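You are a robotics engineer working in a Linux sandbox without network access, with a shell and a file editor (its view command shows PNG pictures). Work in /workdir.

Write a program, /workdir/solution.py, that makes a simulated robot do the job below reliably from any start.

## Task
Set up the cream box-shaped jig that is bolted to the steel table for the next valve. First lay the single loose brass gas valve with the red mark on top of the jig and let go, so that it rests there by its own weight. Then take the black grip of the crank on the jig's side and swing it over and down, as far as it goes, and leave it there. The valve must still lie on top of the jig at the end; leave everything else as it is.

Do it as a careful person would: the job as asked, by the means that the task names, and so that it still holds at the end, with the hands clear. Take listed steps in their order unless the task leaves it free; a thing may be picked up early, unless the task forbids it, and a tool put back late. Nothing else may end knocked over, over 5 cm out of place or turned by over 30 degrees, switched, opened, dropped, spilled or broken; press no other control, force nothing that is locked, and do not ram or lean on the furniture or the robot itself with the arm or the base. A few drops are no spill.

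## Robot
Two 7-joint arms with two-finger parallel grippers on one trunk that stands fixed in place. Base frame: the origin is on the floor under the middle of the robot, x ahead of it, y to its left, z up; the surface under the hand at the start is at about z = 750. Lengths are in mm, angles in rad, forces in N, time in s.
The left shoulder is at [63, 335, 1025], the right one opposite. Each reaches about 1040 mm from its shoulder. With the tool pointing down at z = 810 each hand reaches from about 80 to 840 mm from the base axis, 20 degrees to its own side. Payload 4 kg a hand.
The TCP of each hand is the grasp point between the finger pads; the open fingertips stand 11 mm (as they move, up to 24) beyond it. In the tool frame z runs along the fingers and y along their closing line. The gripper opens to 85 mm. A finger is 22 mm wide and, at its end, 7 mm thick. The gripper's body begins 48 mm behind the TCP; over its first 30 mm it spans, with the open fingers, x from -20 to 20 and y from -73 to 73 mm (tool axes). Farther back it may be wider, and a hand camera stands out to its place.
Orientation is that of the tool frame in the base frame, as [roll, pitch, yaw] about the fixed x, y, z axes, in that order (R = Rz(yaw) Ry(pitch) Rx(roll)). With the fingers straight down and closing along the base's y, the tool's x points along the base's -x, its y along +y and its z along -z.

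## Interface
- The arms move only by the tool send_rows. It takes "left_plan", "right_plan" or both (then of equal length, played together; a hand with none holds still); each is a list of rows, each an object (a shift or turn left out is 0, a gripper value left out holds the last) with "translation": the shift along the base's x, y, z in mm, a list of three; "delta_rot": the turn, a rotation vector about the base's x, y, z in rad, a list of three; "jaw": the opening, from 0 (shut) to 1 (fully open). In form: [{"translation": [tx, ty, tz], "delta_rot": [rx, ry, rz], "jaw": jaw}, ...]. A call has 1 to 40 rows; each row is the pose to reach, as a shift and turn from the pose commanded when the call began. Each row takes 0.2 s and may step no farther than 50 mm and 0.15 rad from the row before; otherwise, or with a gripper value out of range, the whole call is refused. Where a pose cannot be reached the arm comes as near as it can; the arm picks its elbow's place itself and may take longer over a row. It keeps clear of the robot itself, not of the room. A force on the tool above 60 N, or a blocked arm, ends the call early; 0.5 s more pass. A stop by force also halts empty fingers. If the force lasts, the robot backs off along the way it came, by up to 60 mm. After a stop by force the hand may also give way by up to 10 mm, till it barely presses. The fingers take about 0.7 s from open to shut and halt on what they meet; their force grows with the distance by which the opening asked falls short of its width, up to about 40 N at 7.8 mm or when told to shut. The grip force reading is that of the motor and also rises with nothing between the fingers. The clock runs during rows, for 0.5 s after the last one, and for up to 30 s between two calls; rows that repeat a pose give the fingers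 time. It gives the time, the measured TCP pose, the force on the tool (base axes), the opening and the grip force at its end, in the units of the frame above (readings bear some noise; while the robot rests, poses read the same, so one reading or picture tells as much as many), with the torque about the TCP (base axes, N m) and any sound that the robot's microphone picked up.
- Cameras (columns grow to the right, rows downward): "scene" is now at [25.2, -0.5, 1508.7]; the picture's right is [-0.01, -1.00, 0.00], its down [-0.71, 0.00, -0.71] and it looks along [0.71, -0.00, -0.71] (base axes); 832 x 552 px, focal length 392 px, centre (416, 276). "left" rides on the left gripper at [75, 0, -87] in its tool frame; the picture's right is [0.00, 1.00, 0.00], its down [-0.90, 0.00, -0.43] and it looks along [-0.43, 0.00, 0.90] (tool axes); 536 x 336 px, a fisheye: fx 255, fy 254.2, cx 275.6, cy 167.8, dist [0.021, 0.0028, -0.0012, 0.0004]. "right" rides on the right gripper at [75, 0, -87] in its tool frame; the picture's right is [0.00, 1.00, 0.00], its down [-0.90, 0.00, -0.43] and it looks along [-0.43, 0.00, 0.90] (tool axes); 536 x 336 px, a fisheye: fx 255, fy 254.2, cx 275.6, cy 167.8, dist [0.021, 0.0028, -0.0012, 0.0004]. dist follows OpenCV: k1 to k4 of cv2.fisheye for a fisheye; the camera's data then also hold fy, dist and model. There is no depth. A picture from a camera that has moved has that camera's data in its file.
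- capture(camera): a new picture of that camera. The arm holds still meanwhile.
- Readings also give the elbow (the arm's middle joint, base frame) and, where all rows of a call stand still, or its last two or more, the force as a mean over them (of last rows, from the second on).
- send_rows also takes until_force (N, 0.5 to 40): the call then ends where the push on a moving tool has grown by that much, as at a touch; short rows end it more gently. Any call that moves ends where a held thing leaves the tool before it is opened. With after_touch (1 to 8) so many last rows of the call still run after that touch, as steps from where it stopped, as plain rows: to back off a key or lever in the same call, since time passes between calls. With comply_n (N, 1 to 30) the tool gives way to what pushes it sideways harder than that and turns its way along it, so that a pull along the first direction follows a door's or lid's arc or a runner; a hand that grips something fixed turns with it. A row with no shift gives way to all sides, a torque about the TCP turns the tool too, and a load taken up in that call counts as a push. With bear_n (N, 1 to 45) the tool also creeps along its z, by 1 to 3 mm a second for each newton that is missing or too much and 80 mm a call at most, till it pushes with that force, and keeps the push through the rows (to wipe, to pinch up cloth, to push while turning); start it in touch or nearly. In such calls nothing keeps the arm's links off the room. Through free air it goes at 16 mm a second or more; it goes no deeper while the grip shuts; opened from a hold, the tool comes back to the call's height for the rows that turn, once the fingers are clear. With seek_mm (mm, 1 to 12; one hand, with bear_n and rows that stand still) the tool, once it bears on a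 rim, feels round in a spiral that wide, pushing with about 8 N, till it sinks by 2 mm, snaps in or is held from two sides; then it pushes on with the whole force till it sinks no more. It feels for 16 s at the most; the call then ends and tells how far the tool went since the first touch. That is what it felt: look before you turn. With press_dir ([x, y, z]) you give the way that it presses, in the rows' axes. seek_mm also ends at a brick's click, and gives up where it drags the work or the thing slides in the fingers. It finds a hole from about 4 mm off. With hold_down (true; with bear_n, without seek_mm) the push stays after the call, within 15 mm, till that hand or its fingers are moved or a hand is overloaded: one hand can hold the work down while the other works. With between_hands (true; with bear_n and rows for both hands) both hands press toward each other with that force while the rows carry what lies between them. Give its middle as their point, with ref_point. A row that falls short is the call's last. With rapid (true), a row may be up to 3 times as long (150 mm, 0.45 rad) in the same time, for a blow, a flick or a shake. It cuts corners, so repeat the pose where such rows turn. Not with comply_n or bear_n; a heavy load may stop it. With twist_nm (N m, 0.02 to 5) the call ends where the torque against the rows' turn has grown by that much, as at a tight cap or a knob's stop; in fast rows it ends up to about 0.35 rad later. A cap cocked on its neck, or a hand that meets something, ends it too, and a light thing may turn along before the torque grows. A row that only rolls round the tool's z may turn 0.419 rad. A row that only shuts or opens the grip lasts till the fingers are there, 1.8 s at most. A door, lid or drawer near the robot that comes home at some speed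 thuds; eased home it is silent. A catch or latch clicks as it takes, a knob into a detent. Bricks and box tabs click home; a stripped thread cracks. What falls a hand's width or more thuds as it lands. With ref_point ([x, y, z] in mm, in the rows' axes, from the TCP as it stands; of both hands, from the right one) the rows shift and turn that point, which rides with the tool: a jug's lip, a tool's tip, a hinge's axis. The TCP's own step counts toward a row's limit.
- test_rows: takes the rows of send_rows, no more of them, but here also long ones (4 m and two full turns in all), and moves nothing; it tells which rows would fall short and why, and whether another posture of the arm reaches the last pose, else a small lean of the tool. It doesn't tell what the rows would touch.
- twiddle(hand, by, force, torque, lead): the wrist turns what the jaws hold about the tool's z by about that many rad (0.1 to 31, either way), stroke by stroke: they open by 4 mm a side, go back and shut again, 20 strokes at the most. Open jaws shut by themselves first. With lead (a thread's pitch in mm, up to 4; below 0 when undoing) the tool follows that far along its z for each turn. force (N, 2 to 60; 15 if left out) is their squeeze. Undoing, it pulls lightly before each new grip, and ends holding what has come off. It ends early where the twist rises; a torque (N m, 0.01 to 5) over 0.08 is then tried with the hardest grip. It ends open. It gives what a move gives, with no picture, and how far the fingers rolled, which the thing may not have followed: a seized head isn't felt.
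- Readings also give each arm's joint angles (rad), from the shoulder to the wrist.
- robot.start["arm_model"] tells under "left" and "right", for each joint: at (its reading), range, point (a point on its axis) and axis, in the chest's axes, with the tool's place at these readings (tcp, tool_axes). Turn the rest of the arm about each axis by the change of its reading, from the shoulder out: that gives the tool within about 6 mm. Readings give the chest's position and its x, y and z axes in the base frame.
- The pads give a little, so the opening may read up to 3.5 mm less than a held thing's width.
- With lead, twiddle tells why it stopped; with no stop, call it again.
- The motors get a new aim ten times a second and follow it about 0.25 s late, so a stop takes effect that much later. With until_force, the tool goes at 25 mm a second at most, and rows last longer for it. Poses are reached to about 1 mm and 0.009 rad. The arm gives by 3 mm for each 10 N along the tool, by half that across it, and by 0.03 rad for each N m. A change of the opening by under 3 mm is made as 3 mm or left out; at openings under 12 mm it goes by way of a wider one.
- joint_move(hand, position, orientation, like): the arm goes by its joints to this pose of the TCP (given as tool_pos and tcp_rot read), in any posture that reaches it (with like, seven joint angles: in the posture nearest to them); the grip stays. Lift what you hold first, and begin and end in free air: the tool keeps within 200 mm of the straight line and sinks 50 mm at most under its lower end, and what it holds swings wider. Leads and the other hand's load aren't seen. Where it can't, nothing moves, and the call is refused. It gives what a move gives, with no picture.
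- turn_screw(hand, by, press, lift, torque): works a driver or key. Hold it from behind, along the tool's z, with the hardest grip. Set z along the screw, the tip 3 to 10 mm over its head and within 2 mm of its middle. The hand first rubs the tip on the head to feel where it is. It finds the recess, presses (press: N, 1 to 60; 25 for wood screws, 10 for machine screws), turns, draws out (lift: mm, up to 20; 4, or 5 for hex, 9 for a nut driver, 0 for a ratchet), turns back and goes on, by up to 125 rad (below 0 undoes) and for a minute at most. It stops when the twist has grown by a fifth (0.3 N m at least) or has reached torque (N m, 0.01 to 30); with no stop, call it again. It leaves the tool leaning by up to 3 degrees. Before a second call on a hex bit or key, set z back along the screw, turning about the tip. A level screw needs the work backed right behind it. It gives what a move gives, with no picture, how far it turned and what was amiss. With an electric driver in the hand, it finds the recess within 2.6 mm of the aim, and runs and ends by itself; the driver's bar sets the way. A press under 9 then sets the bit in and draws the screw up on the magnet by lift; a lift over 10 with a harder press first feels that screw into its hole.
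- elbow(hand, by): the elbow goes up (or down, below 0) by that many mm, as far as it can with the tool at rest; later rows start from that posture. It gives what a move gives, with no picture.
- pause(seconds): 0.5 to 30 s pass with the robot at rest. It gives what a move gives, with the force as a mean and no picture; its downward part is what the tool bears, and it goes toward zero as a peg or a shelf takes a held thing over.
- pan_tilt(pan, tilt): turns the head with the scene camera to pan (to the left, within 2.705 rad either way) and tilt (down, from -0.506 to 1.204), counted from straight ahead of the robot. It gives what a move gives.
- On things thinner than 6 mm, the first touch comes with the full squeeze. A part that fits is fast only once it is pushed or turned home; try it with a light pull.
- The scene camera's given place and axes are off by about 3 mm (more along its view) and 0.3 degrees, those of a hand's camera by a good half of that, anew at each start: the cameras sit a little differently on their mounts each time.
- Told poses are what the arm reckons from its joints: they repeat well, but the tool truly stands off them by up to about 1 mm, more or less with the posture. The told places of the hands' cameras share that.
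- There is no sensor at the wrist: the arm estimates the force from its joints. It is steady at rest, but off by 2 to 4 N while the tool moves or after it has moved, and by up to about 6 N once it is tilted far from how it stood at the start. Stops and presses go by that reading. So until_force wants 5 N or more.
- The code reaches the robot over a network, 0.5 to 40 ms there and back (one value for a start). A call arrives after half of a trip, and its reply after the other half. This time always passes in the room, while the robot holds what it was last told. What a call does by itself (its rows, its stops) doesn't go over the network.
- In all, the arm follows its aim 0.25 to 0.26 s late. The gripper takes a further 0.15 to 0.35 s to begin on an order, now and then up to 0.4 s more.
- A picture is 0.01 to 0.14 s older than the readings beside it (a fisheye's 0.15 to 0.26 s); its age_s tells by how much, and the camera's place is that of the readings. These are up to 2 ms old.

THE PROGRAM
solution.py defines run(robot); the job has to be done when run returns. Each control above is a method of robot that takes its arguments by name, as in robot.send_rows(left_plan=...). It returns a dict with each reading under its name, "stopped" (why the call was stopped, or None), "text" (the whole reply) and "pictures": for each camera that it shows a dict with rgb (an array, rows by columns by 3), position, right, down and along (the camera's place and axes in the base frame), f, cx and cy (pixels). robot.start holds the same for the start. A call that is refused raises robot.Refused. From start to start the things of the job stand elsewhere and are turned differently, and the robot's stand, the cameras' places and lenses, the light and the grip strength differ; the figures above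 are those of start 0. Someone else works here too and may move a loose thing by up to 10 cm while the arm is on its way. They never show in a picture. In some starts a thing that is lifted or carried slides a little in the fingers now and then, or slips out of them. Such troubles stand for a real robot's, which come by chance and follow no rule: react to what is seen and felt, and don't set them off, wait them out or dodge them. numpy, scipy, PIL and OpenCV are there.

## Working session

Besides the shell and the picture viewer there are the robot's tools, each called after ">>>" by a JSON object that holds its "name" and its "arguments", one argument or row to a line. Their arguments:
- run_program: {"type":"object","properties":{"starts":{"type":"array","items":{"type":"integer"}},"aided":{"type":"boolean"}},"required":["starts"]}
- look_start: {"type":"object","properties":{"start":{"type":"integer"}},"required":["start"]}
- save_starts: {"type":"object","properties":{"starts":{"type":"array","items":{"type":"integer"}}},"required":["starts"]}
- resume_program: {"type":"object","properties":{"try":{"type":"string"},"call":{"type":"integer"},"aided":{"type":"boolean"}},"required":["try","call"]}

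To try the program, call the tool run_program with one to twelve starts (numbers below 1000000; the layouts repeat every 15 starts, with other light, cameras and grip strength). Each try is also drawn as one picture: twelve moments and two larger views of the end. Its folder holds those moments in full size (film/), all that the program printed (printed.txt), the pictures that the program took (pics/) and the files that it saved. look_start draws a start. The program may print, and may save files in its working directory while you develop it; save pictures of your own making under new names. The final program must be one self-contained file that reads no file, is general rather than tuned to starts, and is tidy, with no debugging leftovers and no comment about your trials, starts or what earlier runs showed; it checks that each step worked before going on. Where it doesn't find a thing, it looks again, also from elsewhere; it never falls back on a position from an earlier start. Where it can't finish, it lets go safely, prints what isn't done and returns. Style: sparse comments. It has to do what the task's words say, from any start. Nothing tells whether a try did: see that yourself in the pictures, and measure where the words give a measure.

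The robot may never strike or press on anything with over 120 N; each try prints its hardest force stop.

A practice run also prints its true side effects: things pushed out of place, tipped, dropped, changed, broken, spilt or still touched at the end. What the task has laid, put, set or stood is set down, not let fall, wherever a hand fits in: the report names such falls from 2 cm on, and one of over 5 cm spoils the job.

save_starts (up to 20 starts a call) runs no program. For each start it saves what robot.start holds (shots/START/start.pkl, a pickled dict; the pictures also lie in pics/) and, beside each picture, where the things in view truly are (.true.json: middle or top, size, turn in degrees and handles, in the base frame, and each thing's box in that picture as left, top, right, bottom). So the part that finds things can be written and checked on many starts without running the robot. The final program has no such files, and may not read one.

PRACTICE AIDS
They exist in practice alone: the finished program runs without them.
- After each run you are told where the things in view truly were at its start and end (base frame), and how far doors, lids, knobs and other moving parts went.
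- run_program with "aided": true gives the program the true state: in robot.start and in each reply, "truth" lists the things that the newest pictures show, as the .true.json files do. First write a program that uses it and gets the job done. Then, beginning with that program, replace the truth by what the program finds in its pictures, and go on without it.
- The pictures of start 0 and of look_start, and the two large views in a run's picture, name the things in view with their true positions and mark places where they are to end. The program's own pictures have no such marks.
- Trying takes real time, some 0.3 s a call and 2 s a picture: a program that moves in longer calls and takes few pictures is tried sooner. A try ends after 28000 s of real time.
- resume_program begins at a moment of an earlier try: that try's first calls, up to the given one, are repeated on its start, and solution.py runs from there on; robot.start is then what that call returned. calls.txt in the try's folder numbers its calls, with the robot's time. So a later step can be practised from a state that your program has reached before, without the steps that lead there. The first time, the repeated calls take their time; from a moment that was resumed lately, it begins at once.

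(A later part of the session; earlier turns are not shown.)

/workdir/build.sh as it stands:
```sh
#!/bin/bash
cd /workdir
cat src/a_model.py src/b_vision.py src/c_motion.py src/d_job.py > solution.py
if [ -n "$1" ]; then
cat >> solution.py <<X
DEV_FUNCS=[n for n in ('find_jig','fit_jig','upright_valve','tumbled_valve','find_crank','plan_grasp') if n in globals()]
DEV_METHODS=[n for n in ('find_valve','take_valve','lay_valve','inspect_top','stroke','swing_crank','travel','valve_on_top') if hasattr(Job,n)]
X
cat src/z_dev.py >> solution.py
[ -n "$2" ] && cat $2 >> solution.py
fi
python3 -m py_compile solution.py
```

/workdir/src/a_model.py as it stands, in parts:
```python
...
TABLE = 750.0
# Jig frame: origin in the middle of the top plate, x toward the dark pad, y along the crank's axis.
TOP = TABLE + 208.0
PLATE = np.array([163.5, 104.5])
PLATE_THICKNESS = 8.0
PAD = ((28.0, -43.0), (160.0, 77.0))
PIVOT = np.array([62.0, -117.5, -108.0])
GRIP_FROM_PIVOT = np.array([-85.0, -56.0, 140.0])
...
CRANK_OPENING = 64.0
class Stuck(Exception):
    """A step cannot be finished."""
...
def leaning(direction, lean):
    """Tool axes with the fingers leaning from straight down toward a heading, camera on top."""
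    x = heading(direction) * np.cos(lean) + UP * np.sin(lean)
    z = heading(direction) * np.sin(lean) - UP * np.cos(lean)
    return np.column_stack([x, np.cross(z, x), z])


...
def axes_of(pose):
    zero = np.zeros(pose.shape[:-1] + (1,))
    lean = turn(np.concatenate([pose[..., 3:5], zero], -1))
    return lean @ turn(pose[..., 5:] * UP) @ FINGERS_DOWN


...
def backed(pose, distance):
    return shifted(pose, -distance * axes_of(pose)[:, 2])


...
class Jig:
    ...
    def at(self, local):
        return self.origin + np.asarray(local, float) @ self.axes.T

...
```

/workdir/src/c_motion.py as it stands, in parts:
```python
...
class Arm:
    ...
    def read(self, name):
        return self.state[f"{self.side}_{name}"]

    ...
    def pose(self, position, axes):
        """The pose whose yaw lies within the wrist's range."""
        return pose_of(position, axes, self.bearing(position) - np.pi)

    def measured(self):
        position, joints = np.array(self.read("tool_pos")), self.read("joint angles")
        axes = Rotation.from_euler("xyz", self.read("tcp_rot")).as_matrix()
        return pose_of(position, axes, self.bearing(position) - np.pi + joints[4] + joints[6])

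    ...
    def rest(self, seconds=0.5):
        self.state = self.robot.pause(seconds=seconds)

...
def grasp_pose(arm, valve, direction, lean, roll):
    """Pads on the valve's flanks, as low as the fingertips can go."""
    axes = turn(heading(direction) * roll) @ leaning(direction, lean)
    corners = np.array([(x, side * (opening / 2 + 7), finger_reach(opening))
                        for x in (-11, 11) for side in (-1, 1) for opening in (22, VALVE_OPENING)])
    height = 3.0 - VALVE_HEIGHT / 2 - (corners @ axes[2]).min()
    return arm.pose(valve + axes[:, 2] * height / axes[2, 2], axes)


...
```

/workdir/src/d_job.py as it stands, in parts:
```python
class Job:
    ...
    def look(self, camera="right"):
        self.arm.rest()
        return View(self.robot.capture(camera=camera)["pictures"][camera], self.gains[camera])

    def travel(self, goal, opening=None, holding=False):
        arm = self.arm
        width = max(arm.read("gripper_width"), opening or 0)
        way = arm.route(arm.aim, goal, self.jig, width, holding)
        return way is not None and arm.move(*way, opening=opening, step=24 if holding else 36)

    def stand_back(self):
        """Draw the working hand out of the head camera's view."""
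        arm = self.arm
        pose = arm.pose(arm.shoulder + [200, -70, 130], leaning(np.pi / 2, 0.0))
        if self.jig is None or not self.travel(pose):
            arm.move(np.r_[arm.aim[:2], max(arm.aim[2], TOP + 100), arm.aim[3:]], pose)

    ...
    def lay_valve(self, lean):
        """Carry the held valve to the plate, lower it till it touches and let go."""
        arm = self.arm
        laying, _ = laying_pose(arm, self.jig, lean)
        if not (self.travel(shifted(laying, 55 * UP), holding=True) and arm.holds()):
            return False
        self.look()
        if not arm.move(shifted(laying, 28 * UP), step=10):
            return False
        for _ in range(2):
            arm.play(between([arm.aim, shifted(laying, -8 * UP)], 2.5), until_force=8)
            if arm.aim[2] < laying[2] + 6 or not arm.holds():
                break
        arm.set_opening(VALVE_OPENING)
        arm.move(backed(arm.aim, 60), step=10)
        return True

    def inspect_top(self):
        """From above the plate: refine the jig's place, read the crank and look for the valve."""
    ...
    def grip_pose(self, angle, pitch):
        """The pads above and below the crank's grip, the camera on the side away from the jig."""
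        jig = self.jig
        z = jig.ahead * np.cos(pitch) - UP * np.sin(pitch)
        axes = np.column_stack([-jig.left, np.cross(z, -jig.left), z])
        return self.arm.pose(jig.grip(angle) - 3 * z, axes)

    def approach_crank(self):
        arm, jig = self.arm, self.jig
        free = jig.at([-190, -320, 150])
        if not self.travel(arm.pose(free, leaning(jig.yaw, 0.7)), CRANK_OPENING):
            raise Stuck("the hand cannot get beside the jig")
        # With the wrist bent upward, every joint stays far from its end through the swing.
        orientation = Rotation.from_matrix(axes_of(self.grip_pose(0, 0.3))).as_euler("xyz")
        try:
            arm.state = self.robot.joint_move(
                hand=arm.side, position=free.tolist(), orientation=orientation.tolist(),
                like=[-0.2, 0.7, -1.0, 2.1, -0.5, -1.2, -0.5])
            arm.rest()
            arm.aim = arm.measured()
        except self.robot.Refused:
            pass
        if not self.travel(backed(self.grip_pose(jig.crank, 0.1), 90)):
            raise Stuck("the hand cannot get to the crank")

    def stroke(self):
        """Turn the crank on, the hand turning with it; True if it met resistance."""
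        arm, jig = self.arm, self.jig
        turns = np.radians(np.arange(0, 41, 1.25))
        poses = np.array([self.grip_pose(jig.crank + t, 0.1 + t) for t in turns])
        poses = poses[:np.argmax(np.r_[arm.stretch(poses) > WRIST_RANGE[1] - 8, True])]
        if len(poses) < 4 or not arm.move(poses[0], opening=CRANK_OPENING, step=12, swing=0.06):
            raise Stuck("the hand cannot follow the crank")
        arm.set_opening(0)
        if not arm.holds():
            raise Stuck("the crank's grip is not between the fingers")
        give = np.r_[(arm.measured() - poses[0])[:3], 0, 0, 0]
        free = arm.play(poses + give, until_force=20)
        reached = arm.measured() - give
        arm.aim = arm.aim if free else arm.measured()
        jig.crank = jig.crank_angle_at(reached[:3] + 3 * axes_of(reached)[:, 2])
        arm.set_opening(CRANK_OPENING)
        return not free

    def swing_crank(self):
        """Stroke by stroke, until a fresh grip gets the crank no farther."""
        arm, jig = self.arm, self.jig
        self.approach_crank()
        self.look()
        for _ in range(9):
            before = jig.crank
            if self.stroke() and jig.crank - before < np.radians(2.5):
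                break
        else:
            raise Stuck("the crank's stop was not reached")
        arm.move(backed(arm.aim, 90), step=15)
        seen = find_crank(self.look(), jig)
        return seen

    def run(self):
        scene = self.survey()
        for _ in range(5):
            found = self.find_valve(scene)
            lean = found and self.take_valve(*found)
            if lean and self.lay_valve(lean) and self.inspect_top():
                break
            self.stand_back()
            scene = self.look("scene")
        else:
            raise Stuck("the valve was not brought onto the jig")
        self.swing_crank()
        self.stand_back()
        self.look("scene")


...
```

>>> {"name": "run_program", "arguments": {
  "starts": [2],
  "aided": true
}}

```text
start 2: the program ran to its end; ended at 150 s after 82 calls; force stops 0; side effects: none; picture: runs/006_start2/film.png
truly, at the start (base frame, mm): red-dot gas valve middle [783.0, 15.0, 763.0], turned -10.0 degrees; bolted assembly jig middle [656.0, 270.0, 858.0], turned 0.0 degrees; assembly jig crank middle [715.0, 152.0, 912.0], turned to -0.0 degrees (shut 0.0, open 100.0); air screwdriver middle [494.0, 14.0, 766.0], turned 15.0 degrees; table fan blades middle [410.0, 670.0, 1089.0], turned to -0.0 degrees (shut 0.0, open 360.0)
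truly, at the end (base frame, mm): red-dot gas valve middle [614.0, 250.0, 968.0], turned 47.0 degrees; bolted assembly jig middle [656.0, 270.0, 858.0], turned 0.0 degrees; assembly jig crank middle [815.0, 188.0, 876.0], turned to 100.0 degrees (shut 0.0, open 100.0)
truly, parts that move: assembly jig crank turns from 0 (shut) to 100 (open) degrees: -0 at the start, -0 to 100 on the way, 100 at the end; table fan blades turns from 0 (shut) to 360 (open) degrees: -0 at the start, -0 to -0 on the way, -0 at the end
he force on the tool changed by as much as was asked; the commanded pose now 
61 118.8 send_ 1 [911.3, 172.7, 908.0] F [-2.2, 0.4, 0.7] w 64.3 0.0 q [0.5, 1.4, -0.7, 0.6, -1.1, -0.5, 0.1]  V[614.0, 250.0, 968.0] 47.0 t0 C100.0
  > stroke True
63 122.1 send_ 5 [911.5, 171.1, 907.0] F [-1.7, 1.2, 1.3] w 64.3 0.1 q [0.4, 1.5, -0.7, 0.7, -0.3, -0.6, -0.6]  V[614.0, 250.0, 968.0] 47.0 t0 C100.0
64 123.6 send_ 1 [910.9, 171.9, 909.7] F [-2.4, 0.4, 4.7] w 21.2 22.3 q [0.4, 1.5, -0.7, 0.7, -0.3, -0.6, -0.6]  V[614.0, 250.0, 968.0] 47.0 t0 C100.0
66 126.6 send_ 11 [912.5, 172.5, 909.4] F [-1.6, 1.2, 1.7] w 20.8 23.1 q [0.5, 1.4, -0.7, 0.6, -0.5, -0.5, -0.5]  V[614.0, 250.0, 968.0] 47.0 t0 C100.0 stopped in row 7 (right hand): the force on the tool changed by as much as was asked; the commanded pose now l
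67 128.1 send_ 1 [912.3, 172.5, 908.6] F [-2.6, 1.1, 1.5] w 64.0 0.0 q [0.5, 1.5, -0.6, 0.7, -0.5, -0.5, -0.5]  V[614.0, 250.0, 968.0] 47.0 t0 C100.0
  > stroke True
69 131.7 send_ 6 [829.1, 142.8, 925.3] F [-1.6, -0.2, 1.4] w 64.0 0.2 q [0.4, 1.3, -0.7, 1.2, -0.4, -0.9, -0.7]  V[614.0, 250.0, 968.0] 47.0 t0 C100.0
71 capture right  V[614.0, 250.0, 968.0] 47.0 t0 C100.0
  > find_crank 1.789
  > swing_crank 1.789
72 139.2 send_ 25 [465.7, -207.2, 1072.9] F [0.3, 1.3, 0.3] w 64.0 0.0 q [-1.1, 0.5, -1.8, 1.9, -2.4, -0.9, 2.7]  V[614.0, 250.0, 968.0] 47.0 t0 C100.0
73 141.7 send_ 14 [324.4, -342.4, 1129.1] F [0.2, 0.8, 0.6] w 64.0 0.1 q [-1.0, 1.0, -2.5, 1.8, -2.4, -2.0, 3.1]  V[614.0, 250.0, 968.0] 47.0 t0 C100.0 right hand out of reach, approached as far as the arm can: row 10 (row 10: joint 6, 7 at its end (1 is at the 
75 143.7 send_ 5 [323.3, -343.6, 1129.2] F [-0.4, 1.0, -0.5] w 64.0 0.0 q [-1.0, 1.0, -2.5, 1.8, -2.4, -2.1, 3.1]  V[614.0, 250.0, 968.0] 47.0 t0 C100.0 right hand out of reach, approached as far as the arm can: row 1 (row 1: joint 6, 7 at its end (1 is at the sh
  > travel False
77 145.8 send_ 6 [322.3, -343.6, 1129.4] F [0.2, 0.2, 0.2] w 64.0 0.1 q [-1.0, 1.0, -2.5, 1.8, -2.4, -2.1, 3.1]  V[614.0, 250.0, 968.0] 47.0 t0 C100.0 right hand out of reach, approached as far as the arm can: row 2 (row 2: joint 6, 7 at its end (1 is at the sh
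79 147.8 send_ 5 [321.0, -343.5, 1129.0] F [0.1, 0.3, -0.5] w 64.0 0.1 q [-1.0, 1.0, -2.5, 1.8, -2.4, -2.1, 3.1]  V[614.0, 250.0, 968.0] 47.0 t0 C100.0 right hand out of reach, approached as far as the arm can: row 1 (row 1: joint 6, 7 at its end (1 is at the sh
82 capture scene  V[614.0, 250.0, 968.0] 47.0 t0 C100.0
```

```bash
cd /workdir; d=$(ls -d runs/* | tail -1); ls $d | head -30 | tr '\n' ' '; cut -c1-200 $d/printed.txt | head -78
```

```text
calls.txt cap005.pkl cap008.pkl cap011.pkl cap015.pkl cap022.pkl cap031.pkl cap037.pkl cap071.pkl cap082.pkl film film.png pics printed.txt solution.py 1 2.1 send_ 7 [198.0, 200.5, 1219.6] F [-0.2, 0.2, -0.1] w 85.2 0.1 q [-0.1, -0.3, -0.5, 1.5, -0.1, 1.9, 2.7]  V[783.0, 15.0, 763.0] -10.0 t0 C-0.0
2 5.8 send_ 16 [263.2, -404.5, 1154.8] F [-0.2, -0.5, 0.7] w 85.2 0.0 q [0.2, -0.3, 0.4, 1.7, 0.1, 1.7, 1.7]  V[783.0, 15.0, 763.0] -10.0 t0 C-0.0
5 capture scene  V[783.0, 15.0, 763.0] -10.0 t0 C-0.0
  > fit_jig Jig(649.1,262.8,19.81,c0.0)
  > find_jig Jig(649.1,262.8,19.81,c0.0)
6 13.6 send_ 20 [766.2, -0.7, 894.5] F [-0.3, -1.5, 0.0] w 85.2 0.0 q [0.4, 1.0, 0.2, 0.9, -0.6, 0.9, 0.9]  V[783.0, 15.0, 763.0] -10.0 t0 C-0.0
  > travel True
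8 capture right  V[783.0, 15.0, 763.0] -10.0 t0 C-0.0
  > upright_valve ([787.8   16.06 763.  ], -0.145)
  > find_valve ([787.8   16.06 763.  ], -0.145)
  > plan_grasp ([774.86  12.04 783.36   0.17  -0.56  -3.36], 0.524)
9 18.8 send_ 14 [743.0, 2.6, 833.3] F [-0.5, 0.8, 0.1] w 44.0 0.0 q [0.8, 1.0, 0.6, 1.3, -0.8, 0.5, -0.2]  V[783.0, 15.0, 763.0] -10.0 t0 C-0.0
  > travel True
11 capture right  V[783.0, 15.0, 763.0] -10.0 t0 C-0.0
  > upright_valve ([788.69  13.18 763.  ], -0.166)
  > plan_grasp ([777.09  11.07 781.79   0.1   -0.55  -3.36], 0.524)
12 21.0 send_ 3 [759.0, 8.1, 811.3] F [-2.2, 1.0, 0.4] w 44.0 0.1 q [0.8, 1.1, 0.7, 1.2, -0.7, 0.6, -0.3]  V[783.0, 15.0, 763.0] -10.0 t0 C-0.0
13 23.2 send_ 8 [777.4, 10.8, 781.5] F [-1.3, 0.3, -0.7] w 44.0 0.1 q [0.8, 1.2, 0.7, 1.1, -0.8, 0.6, -0.3]  V[783.0, 15.0, 763.0] -10.0 t0 C-0.0
15 capture right  V[783.0, 15.0, 763.0] -10.0 t0 C-0.0
  > upright_valve ([787.72  13.38 763.  ], -0.168)
16 25.5 send_ 1 [777.3, 11.0, 783.0] F [-1.1, 1.1, 1.6] w 24.0 23.1 q [0.8, 1.2, 0.7, 1.1, -0.8, 0.6, -0.3]  V[784.0, 15.0, 765.0] -9.0 t13 C-0.0
18 28.7 send_ 8 [745.5, 5.3, 832.5] F [0.0, -0.2, -0.8] w 24.0 22.8 q [0.9, 1.0, 0.7, 1.2, -0.8, 0.6, -0.3]  V[752.0, 9.0, 812.0] -9.0 t12 C-0.0
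  > take_valve 0.524
19 34.2 send_ 25 [588.6, 39.7, 1041.4] F [-0.7, -0.3, -0.8] w 24.0 22.9 q [0.8, 0.5, 0.3, 1.4, -0.4, 0.8, 0.5]  V[593.0, 45.0, 1014.0] 47.0 t2 C-0.0
20 36.7 send_ 9 [610.5, 245.0, 1041.3] F [-0.5, 0.2, 0.1] w 24.0 23.1 q [0.9, 0.9, 0.4, 0.6, -0.4, 1.1, 0.1]  V[614.0, 250.0, 1014.0] 47.0 t2 C-0.0
  > travel True
22 capture right  V[614.0, 250.0, 1014.0] 47.0 t2 C-0.0
23 38.9 send_ 3 [610.1, 244.1, 1014.1] F [-1.4, -0.6, 0.3] w 24.0 22.7 q [0.9, 0.9, 0.4, 0.7, -0.4, 1.0, 0.2]  V[614.0, 250.0, 987.0] 47.0 t2 C-0.0
24 42.1 send_ 15 [610.2, 245.5, 995.7] F [-1.3, -0.7, 1.2] w 24.0 23.1 q [0.9, 0.9, 0.4, 0.8, -0.4, 1.0, 0.2]  V[614.0, 251.0, 969.0] 47.0 t1 C-0.0 stopped in row 14 (right hand): the force on the too
25 43.8 send_ 7 [610.2, 244.2, 995.7] F [-1.6, 1.0, 1.1] w 24.0 23.1 q [0.9, 0.9, 0.4, 0.8, -0.4, 1.0, 0.2]  V[614.0, 250.0, 969.0] 47.0 t2 C-0.0 stopped in row 5 (right hand): the force on the tool c
26 45.1 send_ 1 [610.5, 244.3, 994.8] F [-0.1, -0.9, 0.6] w 44.0 0.0 q [0.9, 0.9, 0.4, 0.8, -0.4, 1.0, 0.2]  V[614.0, 250.0, 968.0] 47.0 t0 C-0.0
28 47.8 send_ 6 [589.7, 222.1, 1046.9] F [0.1, 0.3, -0.1] w 44.0 0.0 q [0.9, 0.8, 0.4, 0.8, -0.4, 1.1, 0.2]  V[614.0, 250.0, 968.0] 47.0 t0 C-0.0
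  > lay_valve True
29 50.1 send_ 8 [580.3, 158.2, 1087.7] F [-0.6, -0.6, 0.0] w 85.2 0.0 q [1.3, 0.6, 0.7, 1.2, -0.2, 0.8, -0.4]  V[614.0, 250.0, 968.0] 47.0 t0 C-0.0
  > travel True
31 capture right  V[614.0, 250.0, 968.0] 47.0 t0 C-0.0
  > fit_jig Jig(653.1,263.0,19.82,c0.0)
  > find_crank -0.004
  > upright_valve ([618.17 252.59 971.  ], 0.826)
  > inspect_top True
32 53.4 send_ 8 [582.5, -101.4, 1107.4] F [-1.0, 1.5, 0.3] w 64.3 0.2 q [1.0, 0.2, 0.7, 1.7, -0.2, 0.6, 0.1]  V[614.0, 250.0, 968.0] 47.0 t0 C-0.0
  > travel True
33 59.4 joint 0 [583.3, -102.9, 1107.6] F [-1.1, 0.6, -0.4] w 64.3 0.0 q [-0.5, 0.5, -1.3, 2.2, -0.7, -0.8, -0.7]  V[614.0, 250.0, 968.0] 47.0 t0 C-0.0
35 62.9 send_ 6 [603.3, 59.5, 999.5] F [-1.9, 0.9, 1.1] w 64.3 0.1 q [0.2, 1.0, -0.9, 2.1, -0.4, -1.5, -0.8]  V[614.0, 250.0, 968.0] 47.0 t0 C-0.0
  > travel True
37 capture right  V[614.0, 250.0, 968.0] 47.0 t0 C-0.0
38 66.9 send_ 8 [685.9, 91.3, 990.3] F [-1.9, -0.4, 0.8] w 64.3 0.0 q [0.2, 1.1, -0.9, 1.8, -0.4, -1.3, -0.7]  V[614.0, 250.0, 968.0] 47.0 t0 C-0.0
39 68.2 send_ 1 [685.9, 91.3, 990.1] F [-1.9, 0.4, 1.3] w 21.6 22.6 q [0.2, 1.1, -0.9, 1.8, -0.4, -1.3, -0.7]  V[614.0, 250.0, 968.0] 47.0 t0 C-0.0
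41 74.8 send_ 25 [761.5, 119.2, 1014.7] F [-4.4, -3.0, -3.8] w 21.2 22.4 q [0.3, 1.0, -1.0, 1.1, -1.5, -0.8, 0.3]  V[614.0, 250.0, 968.0] 47.0 t0 C29.6
42 76.9 send_ 8 [788.1, 129.3, 1013.5] F [-4.5, -3.2, -3.9] w 21.2 22.5 q [0.4, 1.1, -1.1, 0.7, -1.8, -1.0, 0.8]  V[614.0, 250.0, 968.0] 47.0 t0 C39.6
43 79.5 send_ 1 [788.4, 129.4, 1013.6] F [-2.0, 0.0, 0.9] w 64.0 0.1 q [0.4, 1.1, -1.1, 0.7, -1.8, -1.0, 0.8]  V[614.0, 250.0, 968.0] 47.0 t0 C39.7
  > stroke False
45 83.4 send_ 12 [787.5, 128.3, 1012.7] F [-1.5, -0.5, 0.2] w 64.0 0.1 q [0.3, 1.1, -0.8, 1.4, -0.4, -1.0, -0.6]  V[614.0, 250.0, 968.0] 47.0 t0 C39.7
46 84.8 send_ 1 [787.5, 127.5, 1012.4] F [-1.7, -0.1, 0.8] w 21.2 22.6 q [0.3, 1.1, -0.8, 1.4, -0.4, -1.0, -0.6]  V[614.0, 250.0, 968.0] 47.0 t0 C39.7
48 91.3 send_ 25 [859.7, 154.2, 981.4] F [-3.9, -2.2, -0.1] w 21.2 23.3 q [0.4, 1.2, -0.9, 0.6, -1.7, -0.8, 0.8]  V[614.0, 250.0, 968.0] 47.0 t0 C68.9
49 93.3 send_ 1 [859.9, 154.5, 981.3] F [-1.0, 0.9, 0.2] w 64.3 0.1 q [0.4, 1.2, -0.9, 0.6, -1.6, -0.8, 0.8]  V[614.0, 250.0, 968.0] 47.0 t0 C68.9
  > stroke False
51 96.6 send_ 9 [860.1, 153.4, 980.8] F [-1.9, -0.4, 0.8] w 64.3 0.0 q [0.4, 1.3, -0.7, 1.0, -0.4, -0.8, -0.6]  V[614.0, 250.0, 968.0] 47.0 t0 C68.9
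52 98.9 send_ 1 [860.1, 153.3, 980.3] F [-3.2, -1.4, -0.3] w 21.2 22.8 q [0.4, 1.3, -0.7, 1.0, -0.4, -0.8, -0.6]  V[614.0, 250.0, 968.0] 47.0 t0 C68.9
54 104.1 send_ 18 [896.5, 167.3, 938.5] F [-7.9, -2.8, 0.8] w 21.2 22.8 q [0.4, 1.3, -0.8, 0.5, -1.5, -0.6, 0.5]  V[614.0, 250.0, 968.0] 47.0 t0 C89.0
55 106.6 send_ 1 [896.5, 167.3, 937.0] F [-1.7, 0.2, 1.7] w 63.6 0.0 q [0.4, 1.3, -0.8, 0.6, -1.5, -0.6, 0.5]  V[614.0, 250.0, 968.0] 47.0 t0 C89.0
  > stroke False
57 109.7 send_ 7 [897.8, 166.5, 938.2] F [-1.9, 0.0, 1.0] w 63.6 0.0 q [0.4, 1.4, -0.7, 0.8, -0.4, -0.7, -0.6]  V[614.0, 250.0, 968.0] 47.0 t0 C89.0
58 111.7 send_ 1 [897.4, 166.7, 937.8] F [-2.5, -0.5, 2.0] w 21.2 22.3 q [0.4, 1.4, -0.7, 0.8, -0.4, -0.7, -0.6]  V[614.0, 250.0, 968.0] 47.0 t0 C89.1
60 116.7 send_ 14 [912.1, 172.5, 909.5] F [-1.1, -0.5, 2.0] w 21.2 22.4 q [0.5, 1.4, -0.7, 0.5, -1.2, -0.5, 0.2]  V[614.0, 250.0, 968.0] 47.0 t0 C100.0 stopped in row 14 (right hand): the force on the
61 118.8 send_ 1 [911.3, 172.7, 908.0] F [-2.2, 0.4, 0.7] w 64.3 0.0 q [0.5, 1.4, -0.7, 0.6, -1.1, -0.5, 0.1]  V[614.0, 250.0, 968.0] 47.0 t0 C100.0
  > stroke True
63 122.1 send_ 5 [911.5, 171.1, 907.0] F [-1.7, 1.2, 1.3] w 64.3 0.1 q [0.4, 1.5, -0.7, 0.7, -0.3, -0.6, -0.6]  V[614.0, 250.0, 968.0] 47.0 t0 C100.0
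64 123.6 send_ 1 [910.9, 171.9, 909.7] F [-2.4, 0.4, 4.7] w 21.2 22.3 q [0.4, 1.5, -0.7, 0.7, -0.3, -0.6, -0.6]  V[614.0, 250.0, 968.0] 47.0 t0 C100.0
66 126.6 send_ 11 [912.5, 172.5, 909.4] F [-1.6, 1.2, 1.7] w 20.8 23.1 q [0.5, 1.4, -0.7, 0.6, -0.5, -0.5, -0.5]  V[614.0, 250.0, 968.0] 47.0 t0 C100.0 stopped in row 7 (right hand): the force on the 
67 128.1 send_ 1 [912.3, 172.5, 908.6] F [-2.6, 1.1, 1.5] w 64.0 0.0 q [0.5, 1.5, -0.6, 0.7, -0.5, -0.5, -0.5]  V[614.0, 250.0, 968.0] 47.0 t0 C100.0
  > stroke True
69 131.7 send_ 6 [829.1, 142.8, 925.3] F [-1.6, -0.2, 1.4] w 64.0 0.2 q [0.4, 1.3, -0.7, 1.2, -0.4, -0.9, -0.7]  V[614.0, 250.0, 968.0] 47.0 t0 C100.0
71 capture right  V[614.0, 250.0, 968.0] 47.0 t0 C100.0
  > find_crank 1.789
  > swing_crank 1.789
72 139.2 send_ 25 [465.7, -207.2, 1072.9] F [0.3, 1.3, 0.3] w 64.0 0.0 q [-1.1, 0.5, -1.8, 1.9, -2.4, -0.9, 2.7]  V[614.0, 250.0, 968.0] 47.0 t0 C100.0
73 141.7 send_ 14 [324.4, -342.4, 1129.1] F [0.2, 0.8, 0.6] w 64.0 0.1 q [-1.0, 1.0, -2.5, 1.8, -2.4, -2.0, 3.1]  V[614.0, 250.0, 968.0] 47.0 t0 C100.0 right hand out of reach, approached as far as th
```

View /workdir/runs/006_start2/film.png

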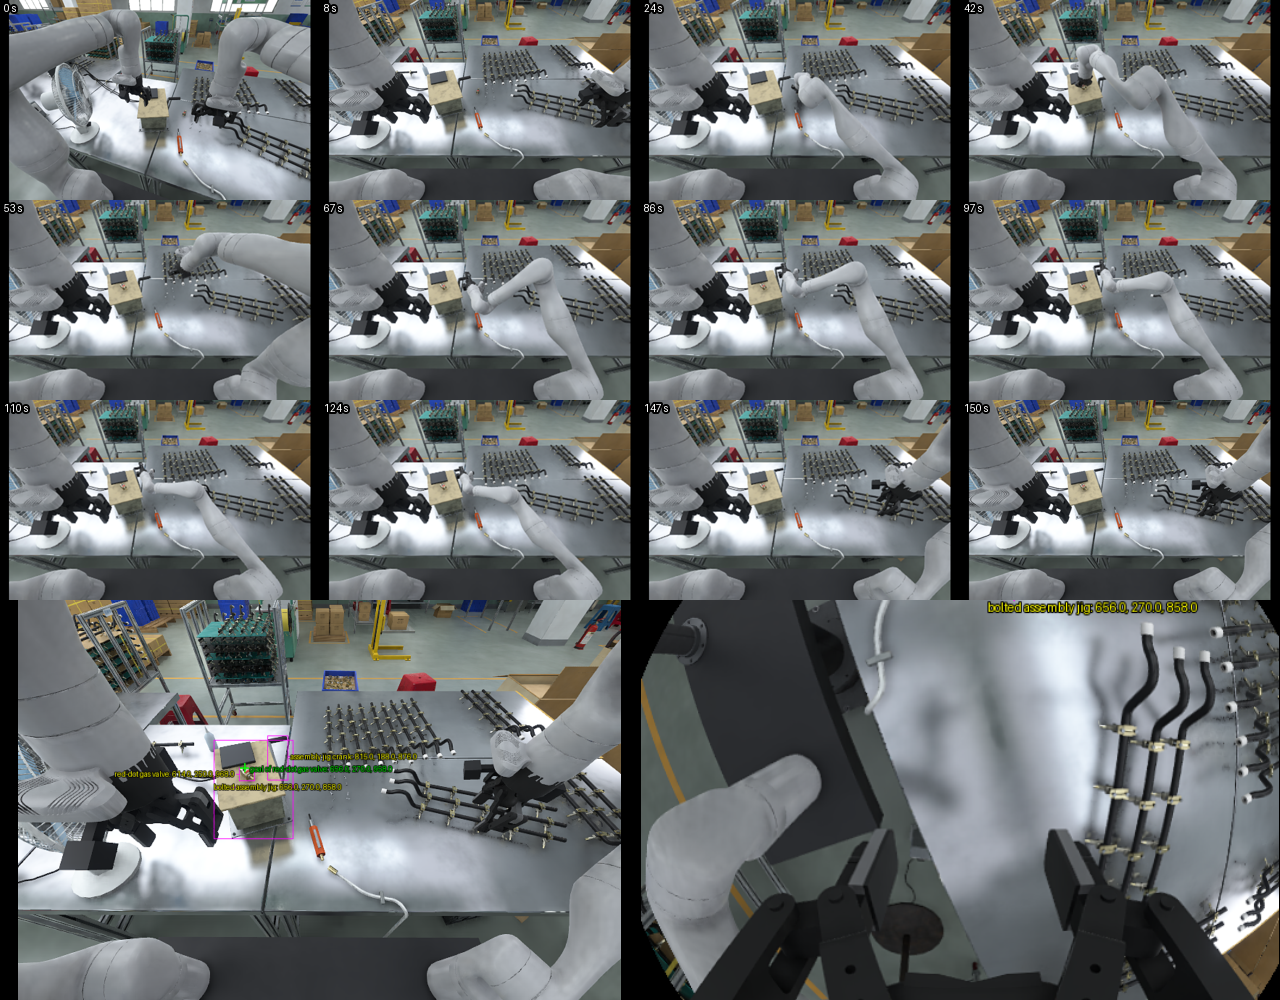

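```bash
cd /workdir; python3 - <<'E'
s=open('src/a_model.py').read()
s=s.replace("TOP = TABLE + 208.0","TOP = TABLE + 205.0").replace("[163.5, 104.5]","[165.0, 105.0]").replace("[62.0, -117.5, -108.0]","[61.0, -118.0, -105.0]")
open('src/a_model.py','w').write(s)
s=open('src/c_motion.py').read()
s=s.replace("height = 3.0 - VALVE","height = 2.0 - VALVE")
open('src/c_motion.py','w').write(s)
s=open('src/d_job.py').read()
s=s.replace("arm.shoulder + [200, -70, 130], leaning(np.pi / 2, 0.0)","arm.shoulder + [300, -290, 80], leaning(np.pi / 4, 0.0)")
a=s.index("    def approach_crank"); b=s.index("    def stroke")
s=s[:a]+'''    def bend_wrist(self, upward):
        """Change posture beside the jig; bent upward, the wrist has room for the whole swing."""
        arm, jig = self.arm, self.jig
        free = jig.at([-190, -320, 150])
        postures = [(leaning(jig.yaw, 0.7), [0.0, 0.3, -0.5, 1.7, 0.1, 0.7, 0.0]),
                    (axes_of(self.grip_pose(0, 0.3)), [-0.2, 0.7, -1.0, 2.1, -0.5, -1.2, -0.5])]
        (before, _), (after, joints) = postures if upward else postures[::-1]
        if not self.travel(arm.pose(free, before), CRANK_OPENING):
            raise Stuck("the hand cannot get beside the jig")
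        try:
            self.robot.joint_move(hand=arm.side, position=free.tolist(), like=joints,
                                  orientation=Rotation.from_matrix(after).as_euler("xyz").tolist())
        except self.robot.Refused:
            return
        arm.rest()
        arm.aim = arm.measured()

'''+s[b:]
s=s.replace("""        self.approach_crank()
""","""        self.bend_wrist(upward=True)
        if not self.travel(backed(self.grip_pose(jig.crank, 0.1), 90)):
            raise Stuck("the hand cannot get to the crank")
""")
s=s.replace("""        return seen
""","""        self.bend_wrist(upward=False)
        return seen
""")
s=s.replace("""        self.swing_crank()
        self.stand_back()
        self.look("scene")
""","""        self.swing_crank()
        self.inspect_top()
        self.stand_back()
""")
s=s.replace("if arm.aim[2] < laying[2] + 6 or","if arm.aim[2] < laying[2] + 4 or")
open('src/d_job.py','w').write(s)
E
cat >> src/z_dev.py <<'E'
_run2=run
def run(robot):
    import sys,io
    out=sys.stdout; sys.stdout=open('log.txt','w')
    try: _run2(robot)
    finally:
        sys.stdout.close(); sys.stdout=out
        L=open('log.txt').read().split('\n')
        print('\n'.join(l[:150] for l in L if l.startswith('Not') or 'False' in l and 'stroke' not in l or '> ' in l and 'None' in l))
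E
./build.sh dev
```

```text
(no output)
```

>>> {"name": "run_program", "arguments": {
  "starts": [0,1,3,4,5,6,7,8,9,10,11,12],
  "aided": true
}}

```text
start 0: the program ran to its end; ended at 143 s after 78 calls; force stops 0; side effects: none; picture: runs/007_start0/film.png
truly, at the start (base frame, mm): red-dot gas valve middle [645.0, -281.0, 763.0], turned 35.0 degrees; bolted assembly jig middle [706.0, 170.0, 858.0], turned 0.0 degrees; assembly jig crank middle [765.0, 52.0, 912.0], turned to -0.0 degrees (shut 0.0, open 100.0); air screwdriver middle [544.0, -86.0, 766.0], turned 15.0 degrees; table fan blades middle [460.0, 570.0, 1089.0], turned to -0.0 degrees (shut 0.0, open 360.0)
truly, at the end (base frame, mm): red-dot gas valve middle [673.0, 151.0, 968.0], turned 39.0 degrees; bolted assembly jig middle [706.0, 170.0, 858.0], turned 0.0 degrees; assembly jig crank middle [865.0, 88.0, 876.0], turned to 100.0 degrees (shut 0.0, open 100.0); five-valve manifold middle [614.0, -669.0, 806.0], turned 72.0 degrees
truly, parts that move: assembly jig crank turns from 0 (shut) to 100 (open) degrees: -0 at the start, -0 to 100 on the way, 100 at the end; table fan blades turns from 0 (shut) to 360 (open) degrees: -0 at the start, -0 to -0 on the way, -0 at the end

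start 1: the program ran to its end; ended at 143 s after 74 calls; force stops 0; side effects: none; picture: runs/007_start1/film.png
truly, at the start (base frame, mm): red-dot gas valve middle [517.0, -262.0, 763.0], turned -89.0 degrees; bolted assembly jig middle [706.0, 120.0, 858.0], turned 0.0 degrees; assembly jig crank middle [765.0, 2.0, 912.0], turned to -0.0 degrees (shut 0.0, open 100.0); table fan blades middle [460.0, 520.0, 1089.0], turned to -0.0 degrees (shut 0.0, open 360.0); table fan middle [460.0, 533.0, 1015.0], turned 0.0 degrees; air screwdriver middle [544.0, -136.0, 766.0], turned 15.0 degrees; table fan speed dial middle [447.0, 536.0, 829.0], turned to 0.0 degrees (shut 0.0, open 180.0)
truly, at the end (base frame, mm): red-dot gas valve middle [668.0, 104.0, 968.0], turned -144.0 degrees; bolted assembly jig middle [706.0, 120.0, 858.0], turned 0.0 degrees; assembly jig crank middle [865.0, 38.0, 876.0], turned to 100.0 degrees (shut 0.0, open 100.0); five-valve manifold middle [614.0, -719.0, 806.0], turned 72.0 degrees; table fan blades middle [460.0, 520.0, 1089.0], turned to -0.0 degrees (shut 0.0, open 360.0)
truly, parts that move: assembly jig crank turns from 0 (shut) to 100 (open) degrees: -0 at the start, -0 to 100 on the way, 100 at the end; table fan blades turns from 0 (shut) to 360 (open) degrees: -0 at the start, -0 to -0 on the way, -0 at the end; table fan speed dial turns from 0 (shut) to 180 (open) degrees: 0 at the start, 0 to 0 on the way, 0 at the end

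start 3: the program ran to its end; ended at 145 s after 73 calls; force stops 0; side effects: none; picture: runs/007_start3/film.png
truly, at the start (base frame, mm): red-dot gas valve middle [508.0, -318.0, 763.0], turned 122.0 degrees; bolted assembly jig middle [706.0, 120.0, 858.0], turned 0.0 degrees; assembly jig crank middle [765.0, 2.0, 912.0], turned to -0.0 degrees (shut 0.0, open 100.0); table fan blades middle [460.0, 520.0, 1089.0], turned to -0.0 degrees (shut 0.0, open 360.0); table fan middle [460.0, 533.0, 1015.0], turned 0.0 degrees
truly, at the end (base frame, mm): red-dot gas valve middle [668.0, 106.0, 968.0], turned -144.0 degrees; bolted assembly jig middle [706.0, 120.0, 858.0], turned 0.0 degrees; assembly jig crank middle [864.0, 38.0, 877.0], turned to 99.8 degrees (shut 0.0, open 100.0); five-valve manifold middle [614.0, -719.0, 806.0], turned 72.0 degrees; table fan blades middle [460.0, 520.0, 1089.0], turned to -0.0 degrees (shut 0.0, open 360.0)
truly, parts that move: assembly jig crank turns from 0 (shut) to 100 (open) degrees: -0 at the start, -0 to 100 on the way, 99.8 at the end; table fan blades turns from 0 (shut) to 360 (open) degrees: -0 at the start, -0 to -0 on the way, -0 at the end

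start 4: the program ran to its end; ended at 149 s after 75 calls; force stops 0; side effects: none; picture: runs/007_start4/film.png
truly, at the start (base frame, mm): red-dot gas valve middle [752.0, -125.0, 763.0], turned -24.0 degrees; bolted assembly jig middle [706.0, 120.0, 858.0], turned 0.0 degrees; assembly jig crank middle [765.0, 2.0, 912.0], turned to -0.0 degrees (shut 0.0, open 100.0); table fan blades middle [460.0, 520.0, 1089.0], turned to -0.0 degrees (shut 0.0, open 360.0); table fan middle [460.0, 533.0, 1015.0], turned 0.0 degrees
truly, at the end (base frame, mm): red-dot gas valve middle [672.0, 95.0, 968.0], turned 35.0 degrees; bolted assembly jig middle [706.0, 120.0, 858.0], turned 0.0 degrees; assembly jig crank middle [864.0, 38.0, 877.0], turned to 99.9 degrees (shut 0.0, open 100.0); five-valve manifold middle [614.0, -719.0, 806.0], turned 72.0 degrees; table fan blades middle [460.0, 520.0, 1089.0], turned to -0.0 degrees (shut 0.0, open 360.0)
truly, parts that move: assembly jig crank turns from 0 (shut) to 100 (open) degrees: -0 at the start, -0 to 100 on the way, 99.9 at the end; table fan blades turns from 0 (shut) to 360 (open) degrees: -0 at the start, -0 to -0 on the way, -0 at the end

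start 5: the program ran to its end; ended at 65 s after 48 calls; force stops 0; side effects: none; picture: runs/007_start5/film.png
truly, at the start (base frame, mm): red-dot gas valve middle [495.0, -225.0, 763.0], turned -83.0 degrees; bolted assembly jig middle [706.0, 170.0, 858.0], turned 0.0 degrees; assembly jig crank middle [765.0, 52.0, 912.0], turned to -0.0 degrees (shut 0.0, open 100.0); air screwdriver middle [544.0, -86.0, 766.0], turned 15.0 degrees; table fan blades middle [460.0, 570.0, 1089.0], turned to -0.0 degrees (shut 0.0, open 360.0); table fan middle [460.0, 583.0, 1015.0], turned 0.0 degrees
truly, at the end (base frame, mm): red-dot gas valve middle [551.0, -249.0, 762.0], turned -129.0 degrees; bolted assembly jig middle [706.0, 170.0, 858.0], turned 0.0 degrees; assembly jig crank middle [765.0, 52.0, 912.0], turned to -0.0 degrees (shut 0.0, open 100.0); five-valve manifold middle [614.0, -669.0, 806.0], turned 72.0 degrees
truly, parts that move: assembly jig crank turns from 0 (shut) to 100 (open) degrees: -0 at the start, -0 to -0 on the way, -0 at the end; table fan blades turns from 0 (shut) to 360 (open) degrees: -0 at the start, -0 to -0 on the way, -0 at the end
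  > travel False
  > lay_valve False
  > travel False
  > lay_valve False
  > find_valve None
  > find_valve None
  > find_valve None
Not done: the valve was not brought onto the jig

start 6: the program ran to its end; ended at 140 s after 76 calls; force stops 0; side effects: none; picture: runs/007_start6/film.png
truly, at the start (base frame, mm): red-dot gas valve middle [609.0, -312.0, 763.0], turned 180.0 degrees; bolted assembly jig middle [706.0, 70.0, 858.0], turned 0.0 degrees; assembly jig crank middle [765.0, -48.0, 912.0], turned to -0.0 degrees (shut 0.0, open 100.0); table fan blades middle [460.0, 470.0, 1089.0], turned to -0.0 degrees (shut 0.0, open 360.0); table fan middle [460.0, 483.0, 1015.0], turned 0.0 degrees; air screwdriver middle [544.0, -186.0, 766.0], turned 15.0 degrees
truly, at the end (base frame, mm): red-dot gas valve middle [668.0, 62.0, 968.0], turned -147.0 degrees; bolted assembly jig middle [706.0, 70.0, 858.0], turned 0.0 degrees; assembly jig crank middle [864.0, -12.0, 876.0], turned to 100.0 degrees (shut 0.0, open 100.0); table fan blades middle [460.0, 470.0, 1089.0], turned to -0.0 degrees (shut 0.0, open 360.0); table fan middle [460.0, 483.0, 1015.0], turned 0.0 degrees; five-valve manifold middle [614.0, -769.0, 806.0], turned 72.0 degrees
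truly, parts that move: assembly jig crank turns from 0 (shut) to 100 (open) degrees: -0 at the start, -0 to 100 on the way, 100 at the end; table fan blades turns from 0 (shut) to 360 (open) degrees: -0 at the start, -0 to -0 on the way, -0 at the end

start 7: the program ran to its end; ended at 144 s after 78 calls; force stops 0; side effects: none; picture: runs/007_start7/film.png
truly, at the start (base frame, mm): red-dot gas valve middle [491.0, -230.0, 763.0], turned -70.0 degrees; bolted assembly jig middle [706.0, 170.0, 858.0], turned 0.0 degrees; assembly jig crank middle [765.0, 52.0, 912.0], turned to -0.0 degrees (shut 0.0, open 100.0); table fan blades middle [460.0, 570.0, 1089.0], turned to -0.0 degrees (shut 0.0, open 360.0); table fan middle [460.0, 583.0, 1015.0], turned 0.0 degrees; air screwdriver middle [544.0, -86.0, 766.0], turned 15.0 degrees
truly, at the end (base frame, mm): red-dot gas valve middle [665.0, 153.0, 968.0], turned 39.0 degrees; bolted assembly jig middle [706.0, 170.0, 858.0], turned 0.0 degrees; assembly jig crank middle [865.0, 88.0, 876.0], turned to 100.0 degrees (shut 0.0, open 100.0); five-valve manifold middle [614.0, -669.0, 806.0], turned 72.0 degrees
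truly, parts that move: assembly jig crank turns from 0 (shut) to 100 (open) degrees: -0 at the start, -0 to 100 on the way, 100 at the end; table fan blades turns from 0 (shut) to 360 (open) degrees: -0 at the start, -0 to -0 on the way, -0 at the end

start 8: the program ran to its end; ended at 144 s after 73 calls; force stops 0; side effects: none; picture: runs/007_start8/film.png
truly, at the start (base frame, mm): red-dot gas valve middle [785.0, -186.0, 763.0], turned 99.0 degrees; bolted assembly jig middle [706.0, 70.0, 858.0], turned 0.0 degrees; assembly jig crank middle [765.0, -48.0, 912.0], turned to -0.0 degrees (shut 0.0, open 100.0); table fan blades middle [460.0, 470.0, 1089.0], turned to -0.0 degrees (shut 0.0, open 360.0); table fan middle [460.0, 483.0, 1015.0], turned 0.0 degrees; air screwdriver middle [544.0, -186.0, 766.0], turned 15.0 degrees
truly, at the end (base frame, mm): red-dot gas valve middle [662.0, 51.0, 968.0], turned 32.0 degrees; bolted assembly jig middle [706.0, 70.0, 858.0], turned 0.0 degrees; assembly jig crank middle [865.0, -12.0, 876.0], turned to 100.0 degrees (shut 0.0, open 100.0); table fan blades middle [460.0, 470.0, 1089.0], turned to -0.0 degrees (shut 0.0, open 360.0); table fan middle [460.0, 483.0, 1015.0], turned 0.0 degrees; five-valve manifold middle [614.0, -769.0, 806.0], turned 72.0 degrees
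truly, parts that move: assembly jig crank turns from 0 (shut) to 100 (open) degrees: -0 at the start, -0 to 100 on the way, 100 at the end; table fan blades turns from 0 (shut) to 360 (open) degrees: -0 at the start, -0 to -0 on the way, -0 at the end

start 9: the program ran to its end; ended at 210 s after 119 calls; force stops 0; side effects: none; picture: runs/007_start9/film.png
truly, at the start (base frame, mm): red-dot gas valve middle [810.0, -128.0, 763.0], turned -168.0 degrees; bolted assembly jig middle [706.0, 120.0, 858.0], turned 0.0 degrees; assembly jig crank middle [765.0, 2.0, 912.0], turned to -0.0 degrees (shut 0.0, open 100.0); table fan blades middle [460.0, 520.0, 1089.0], turned to -0.0 degrees (shut 0.0, open 360.0); air screwdriver middle [544.0, -136.0, 766.0], turned 15.0 degrees; table fan middle [460.0, 533.0, 1015.0], turned 0.0 degrees
truly, at the end (base frame, mm): red-dot gas valve middle [673.0, 110.0, 968.0], turned -144.0 degrees; bolted assembly jig middle [706.0, 120.0, 858.0], turned 0.0 degrees; assembly jig crank middle [864.0, 38.0, 877.0], turned to 99.9 degrees (shut 0.0, open 100.0); five-valve manifold middle [614.0, -719.0, 806.0], turned 72.0 degrees; table fan blades middle [460.0, 520.0, 1089.0], turned to -0.0 degrees (shut 0.0, open 360.0)
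truly, parts that move: assembly jig crank turns from 0 (shut) to 100 (open) degrees: -0 at the start, -0 to 99.9 on the way, 99.9 at the end; table fan blades turns from 0 (shut) to 360 (open) degrees: -0 at the start, -0 to -0 on the way, -0 at the end
  > take_valve None
  > take_valve None
  > upright_valve None

start 10: the program ran to its end; ended at 145 s after 81 calls; force stops 0; side effects: none; picture: runs/007_start10/film.png
truly, at the start (base frame, mm): red-dot gas valve middle [660.0, -302.0, 763.0], turned -179.0 degrees; bolted assembly jig middle [706.0, 170.0, 858.0], turned 0.0 degrees; assembly jig crank middle [765.0, 52.0, 912.0], turned to -0.0 degrees (shut 0.0, open 100.0)
truly, at the end (base frame, mm): red-dot gas valve middle [671.0, 157.0, 968.0], turned -141.0 degrees; bolted assembly jig middle [706.0, 170.0, 858.0], turned 0.0 degrees; assembly jig crank middle [865.0, 88.0, 876.0], turned to 100.0 degrees (shut 0.0, open 100.0); five-valve manifold middle [614.0, -669.0, 806.0], turned 72.0 degrees
truly, parts that move: assembly jig crank turns from 0 (shut) to 100 (open) degrees: -0 at the start, -0 to 100 on the way, 100 at the end

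start 11: the program ran to its end; ended at 150 s after 78 calls; force stops 0; side effects: none; picture: runs/007_start11/film.png
truly, at the start (base frame, mm): red-dot gas valve middle [393.0, -337.0, 763.0], turned -21.0 degrees; bolted assembly jig middle [706.0, 70.0, 858.0], turned 0.0 degrees; assembly jig crank middle [765.0, -48.0, 912.0], turned to -0.0 degrees (shut 0.0, open 100.0); table fan blades middle [460.0, 470.0, 1089.0], turned to -0.0 degrees (shut 0.0, open 360.0); table fan middle [460.0, 483.0, 1015.0], turned 0.0 degrees
truly, at the end (base frame, mm): red-dot gas valve middle [675.0, 57.0, 968.0], turned -147.0 degrees; bolted assembly jig middle [706.0, 70.0, 858.0], turned 0.0 degrees; assembly jig crank middle [864.0, -12.0, 876.0], turned to 99.9 degrees (shut 0.0, open 100.0); table fan blades middle [460.0, 470.0, 1089.0], turned to -0.0 degrees (shut 0.0, open 360.0); table fan middle [460.0, 483.0, 1015.0], turned 0.0 degrees; five-valve manifold middle [614.0, -769.0, 806.0], turned 72.0 degrees
truly, parts that move: assembly jig crank turns from 0 (shut) to 100 (open) degrees: -0 at the start, -0 to 100 on the way, 99.9 at the end; table fan blades turns from 0 (shut) to 360 (open) degrees: -0 at the start, -0 to -0 on the way, -0 at the end

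start 12: the program ran to its end; ended at 55 s after 41 calls; force stops 0; side effects: red valve is still touched; picture: runs/007_start12/film.png
truly, at the start (base frame, mm): red-dot gas valve middle [489.0, -197.0, 763.0], turned 157.0 degrees; bolted assembly jig middle [656.0, 270.0, 858.0], turned 0.0 degrees; assembly jig crank middle [715.0, 152.0, 912.0], turned to -0.0 degrees (shut 0.0, open 100.0); table fan blades middle [410.0, 670.0, 1089.0], turned to -0.0 degrees (shut 0.0, open 360.0); table fan middle [410.0, 683.0, 1015.0], turned 0.0 degrees; air screwdriver middle [494.0, 14.0, 766.0], turned 15.0 degrees
truly, at the end (base frame, mm): red-dot gas valve middle [366.0, -621.0, 1079.0], turned -135.0 degrees; bolted assembly jig middle [656.0, 270.0, 858.0], turned 0.0 degrees; assembly jig crank middle [715.0, 152.0, 912.0], turned to -0.0 degrees (shut 0.0, open 100.0); five-valve manifold middle [564.0, -569.0, 806.0], turned 72.0 degrees; five-valve manifold middle [625.0, -615.0, 806.0], turned 73.0 degrees
truly, parts that move: assembly jig crank turns from 0 (shut) to 100 (open) degrees: -0 at the start, -0 to -0 on the way, -0 at the end; table fan blades turns from 0 (shut) to 360 (open) degrees: -0 at the start, -0 to -0 on the way, -0 at the end
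  > travel False
  > lay_valve False
  > find_valve None
  > find_valve None
  > find_valve None
  > find_valve None
Not done: the valve was not brought onto the jig
```

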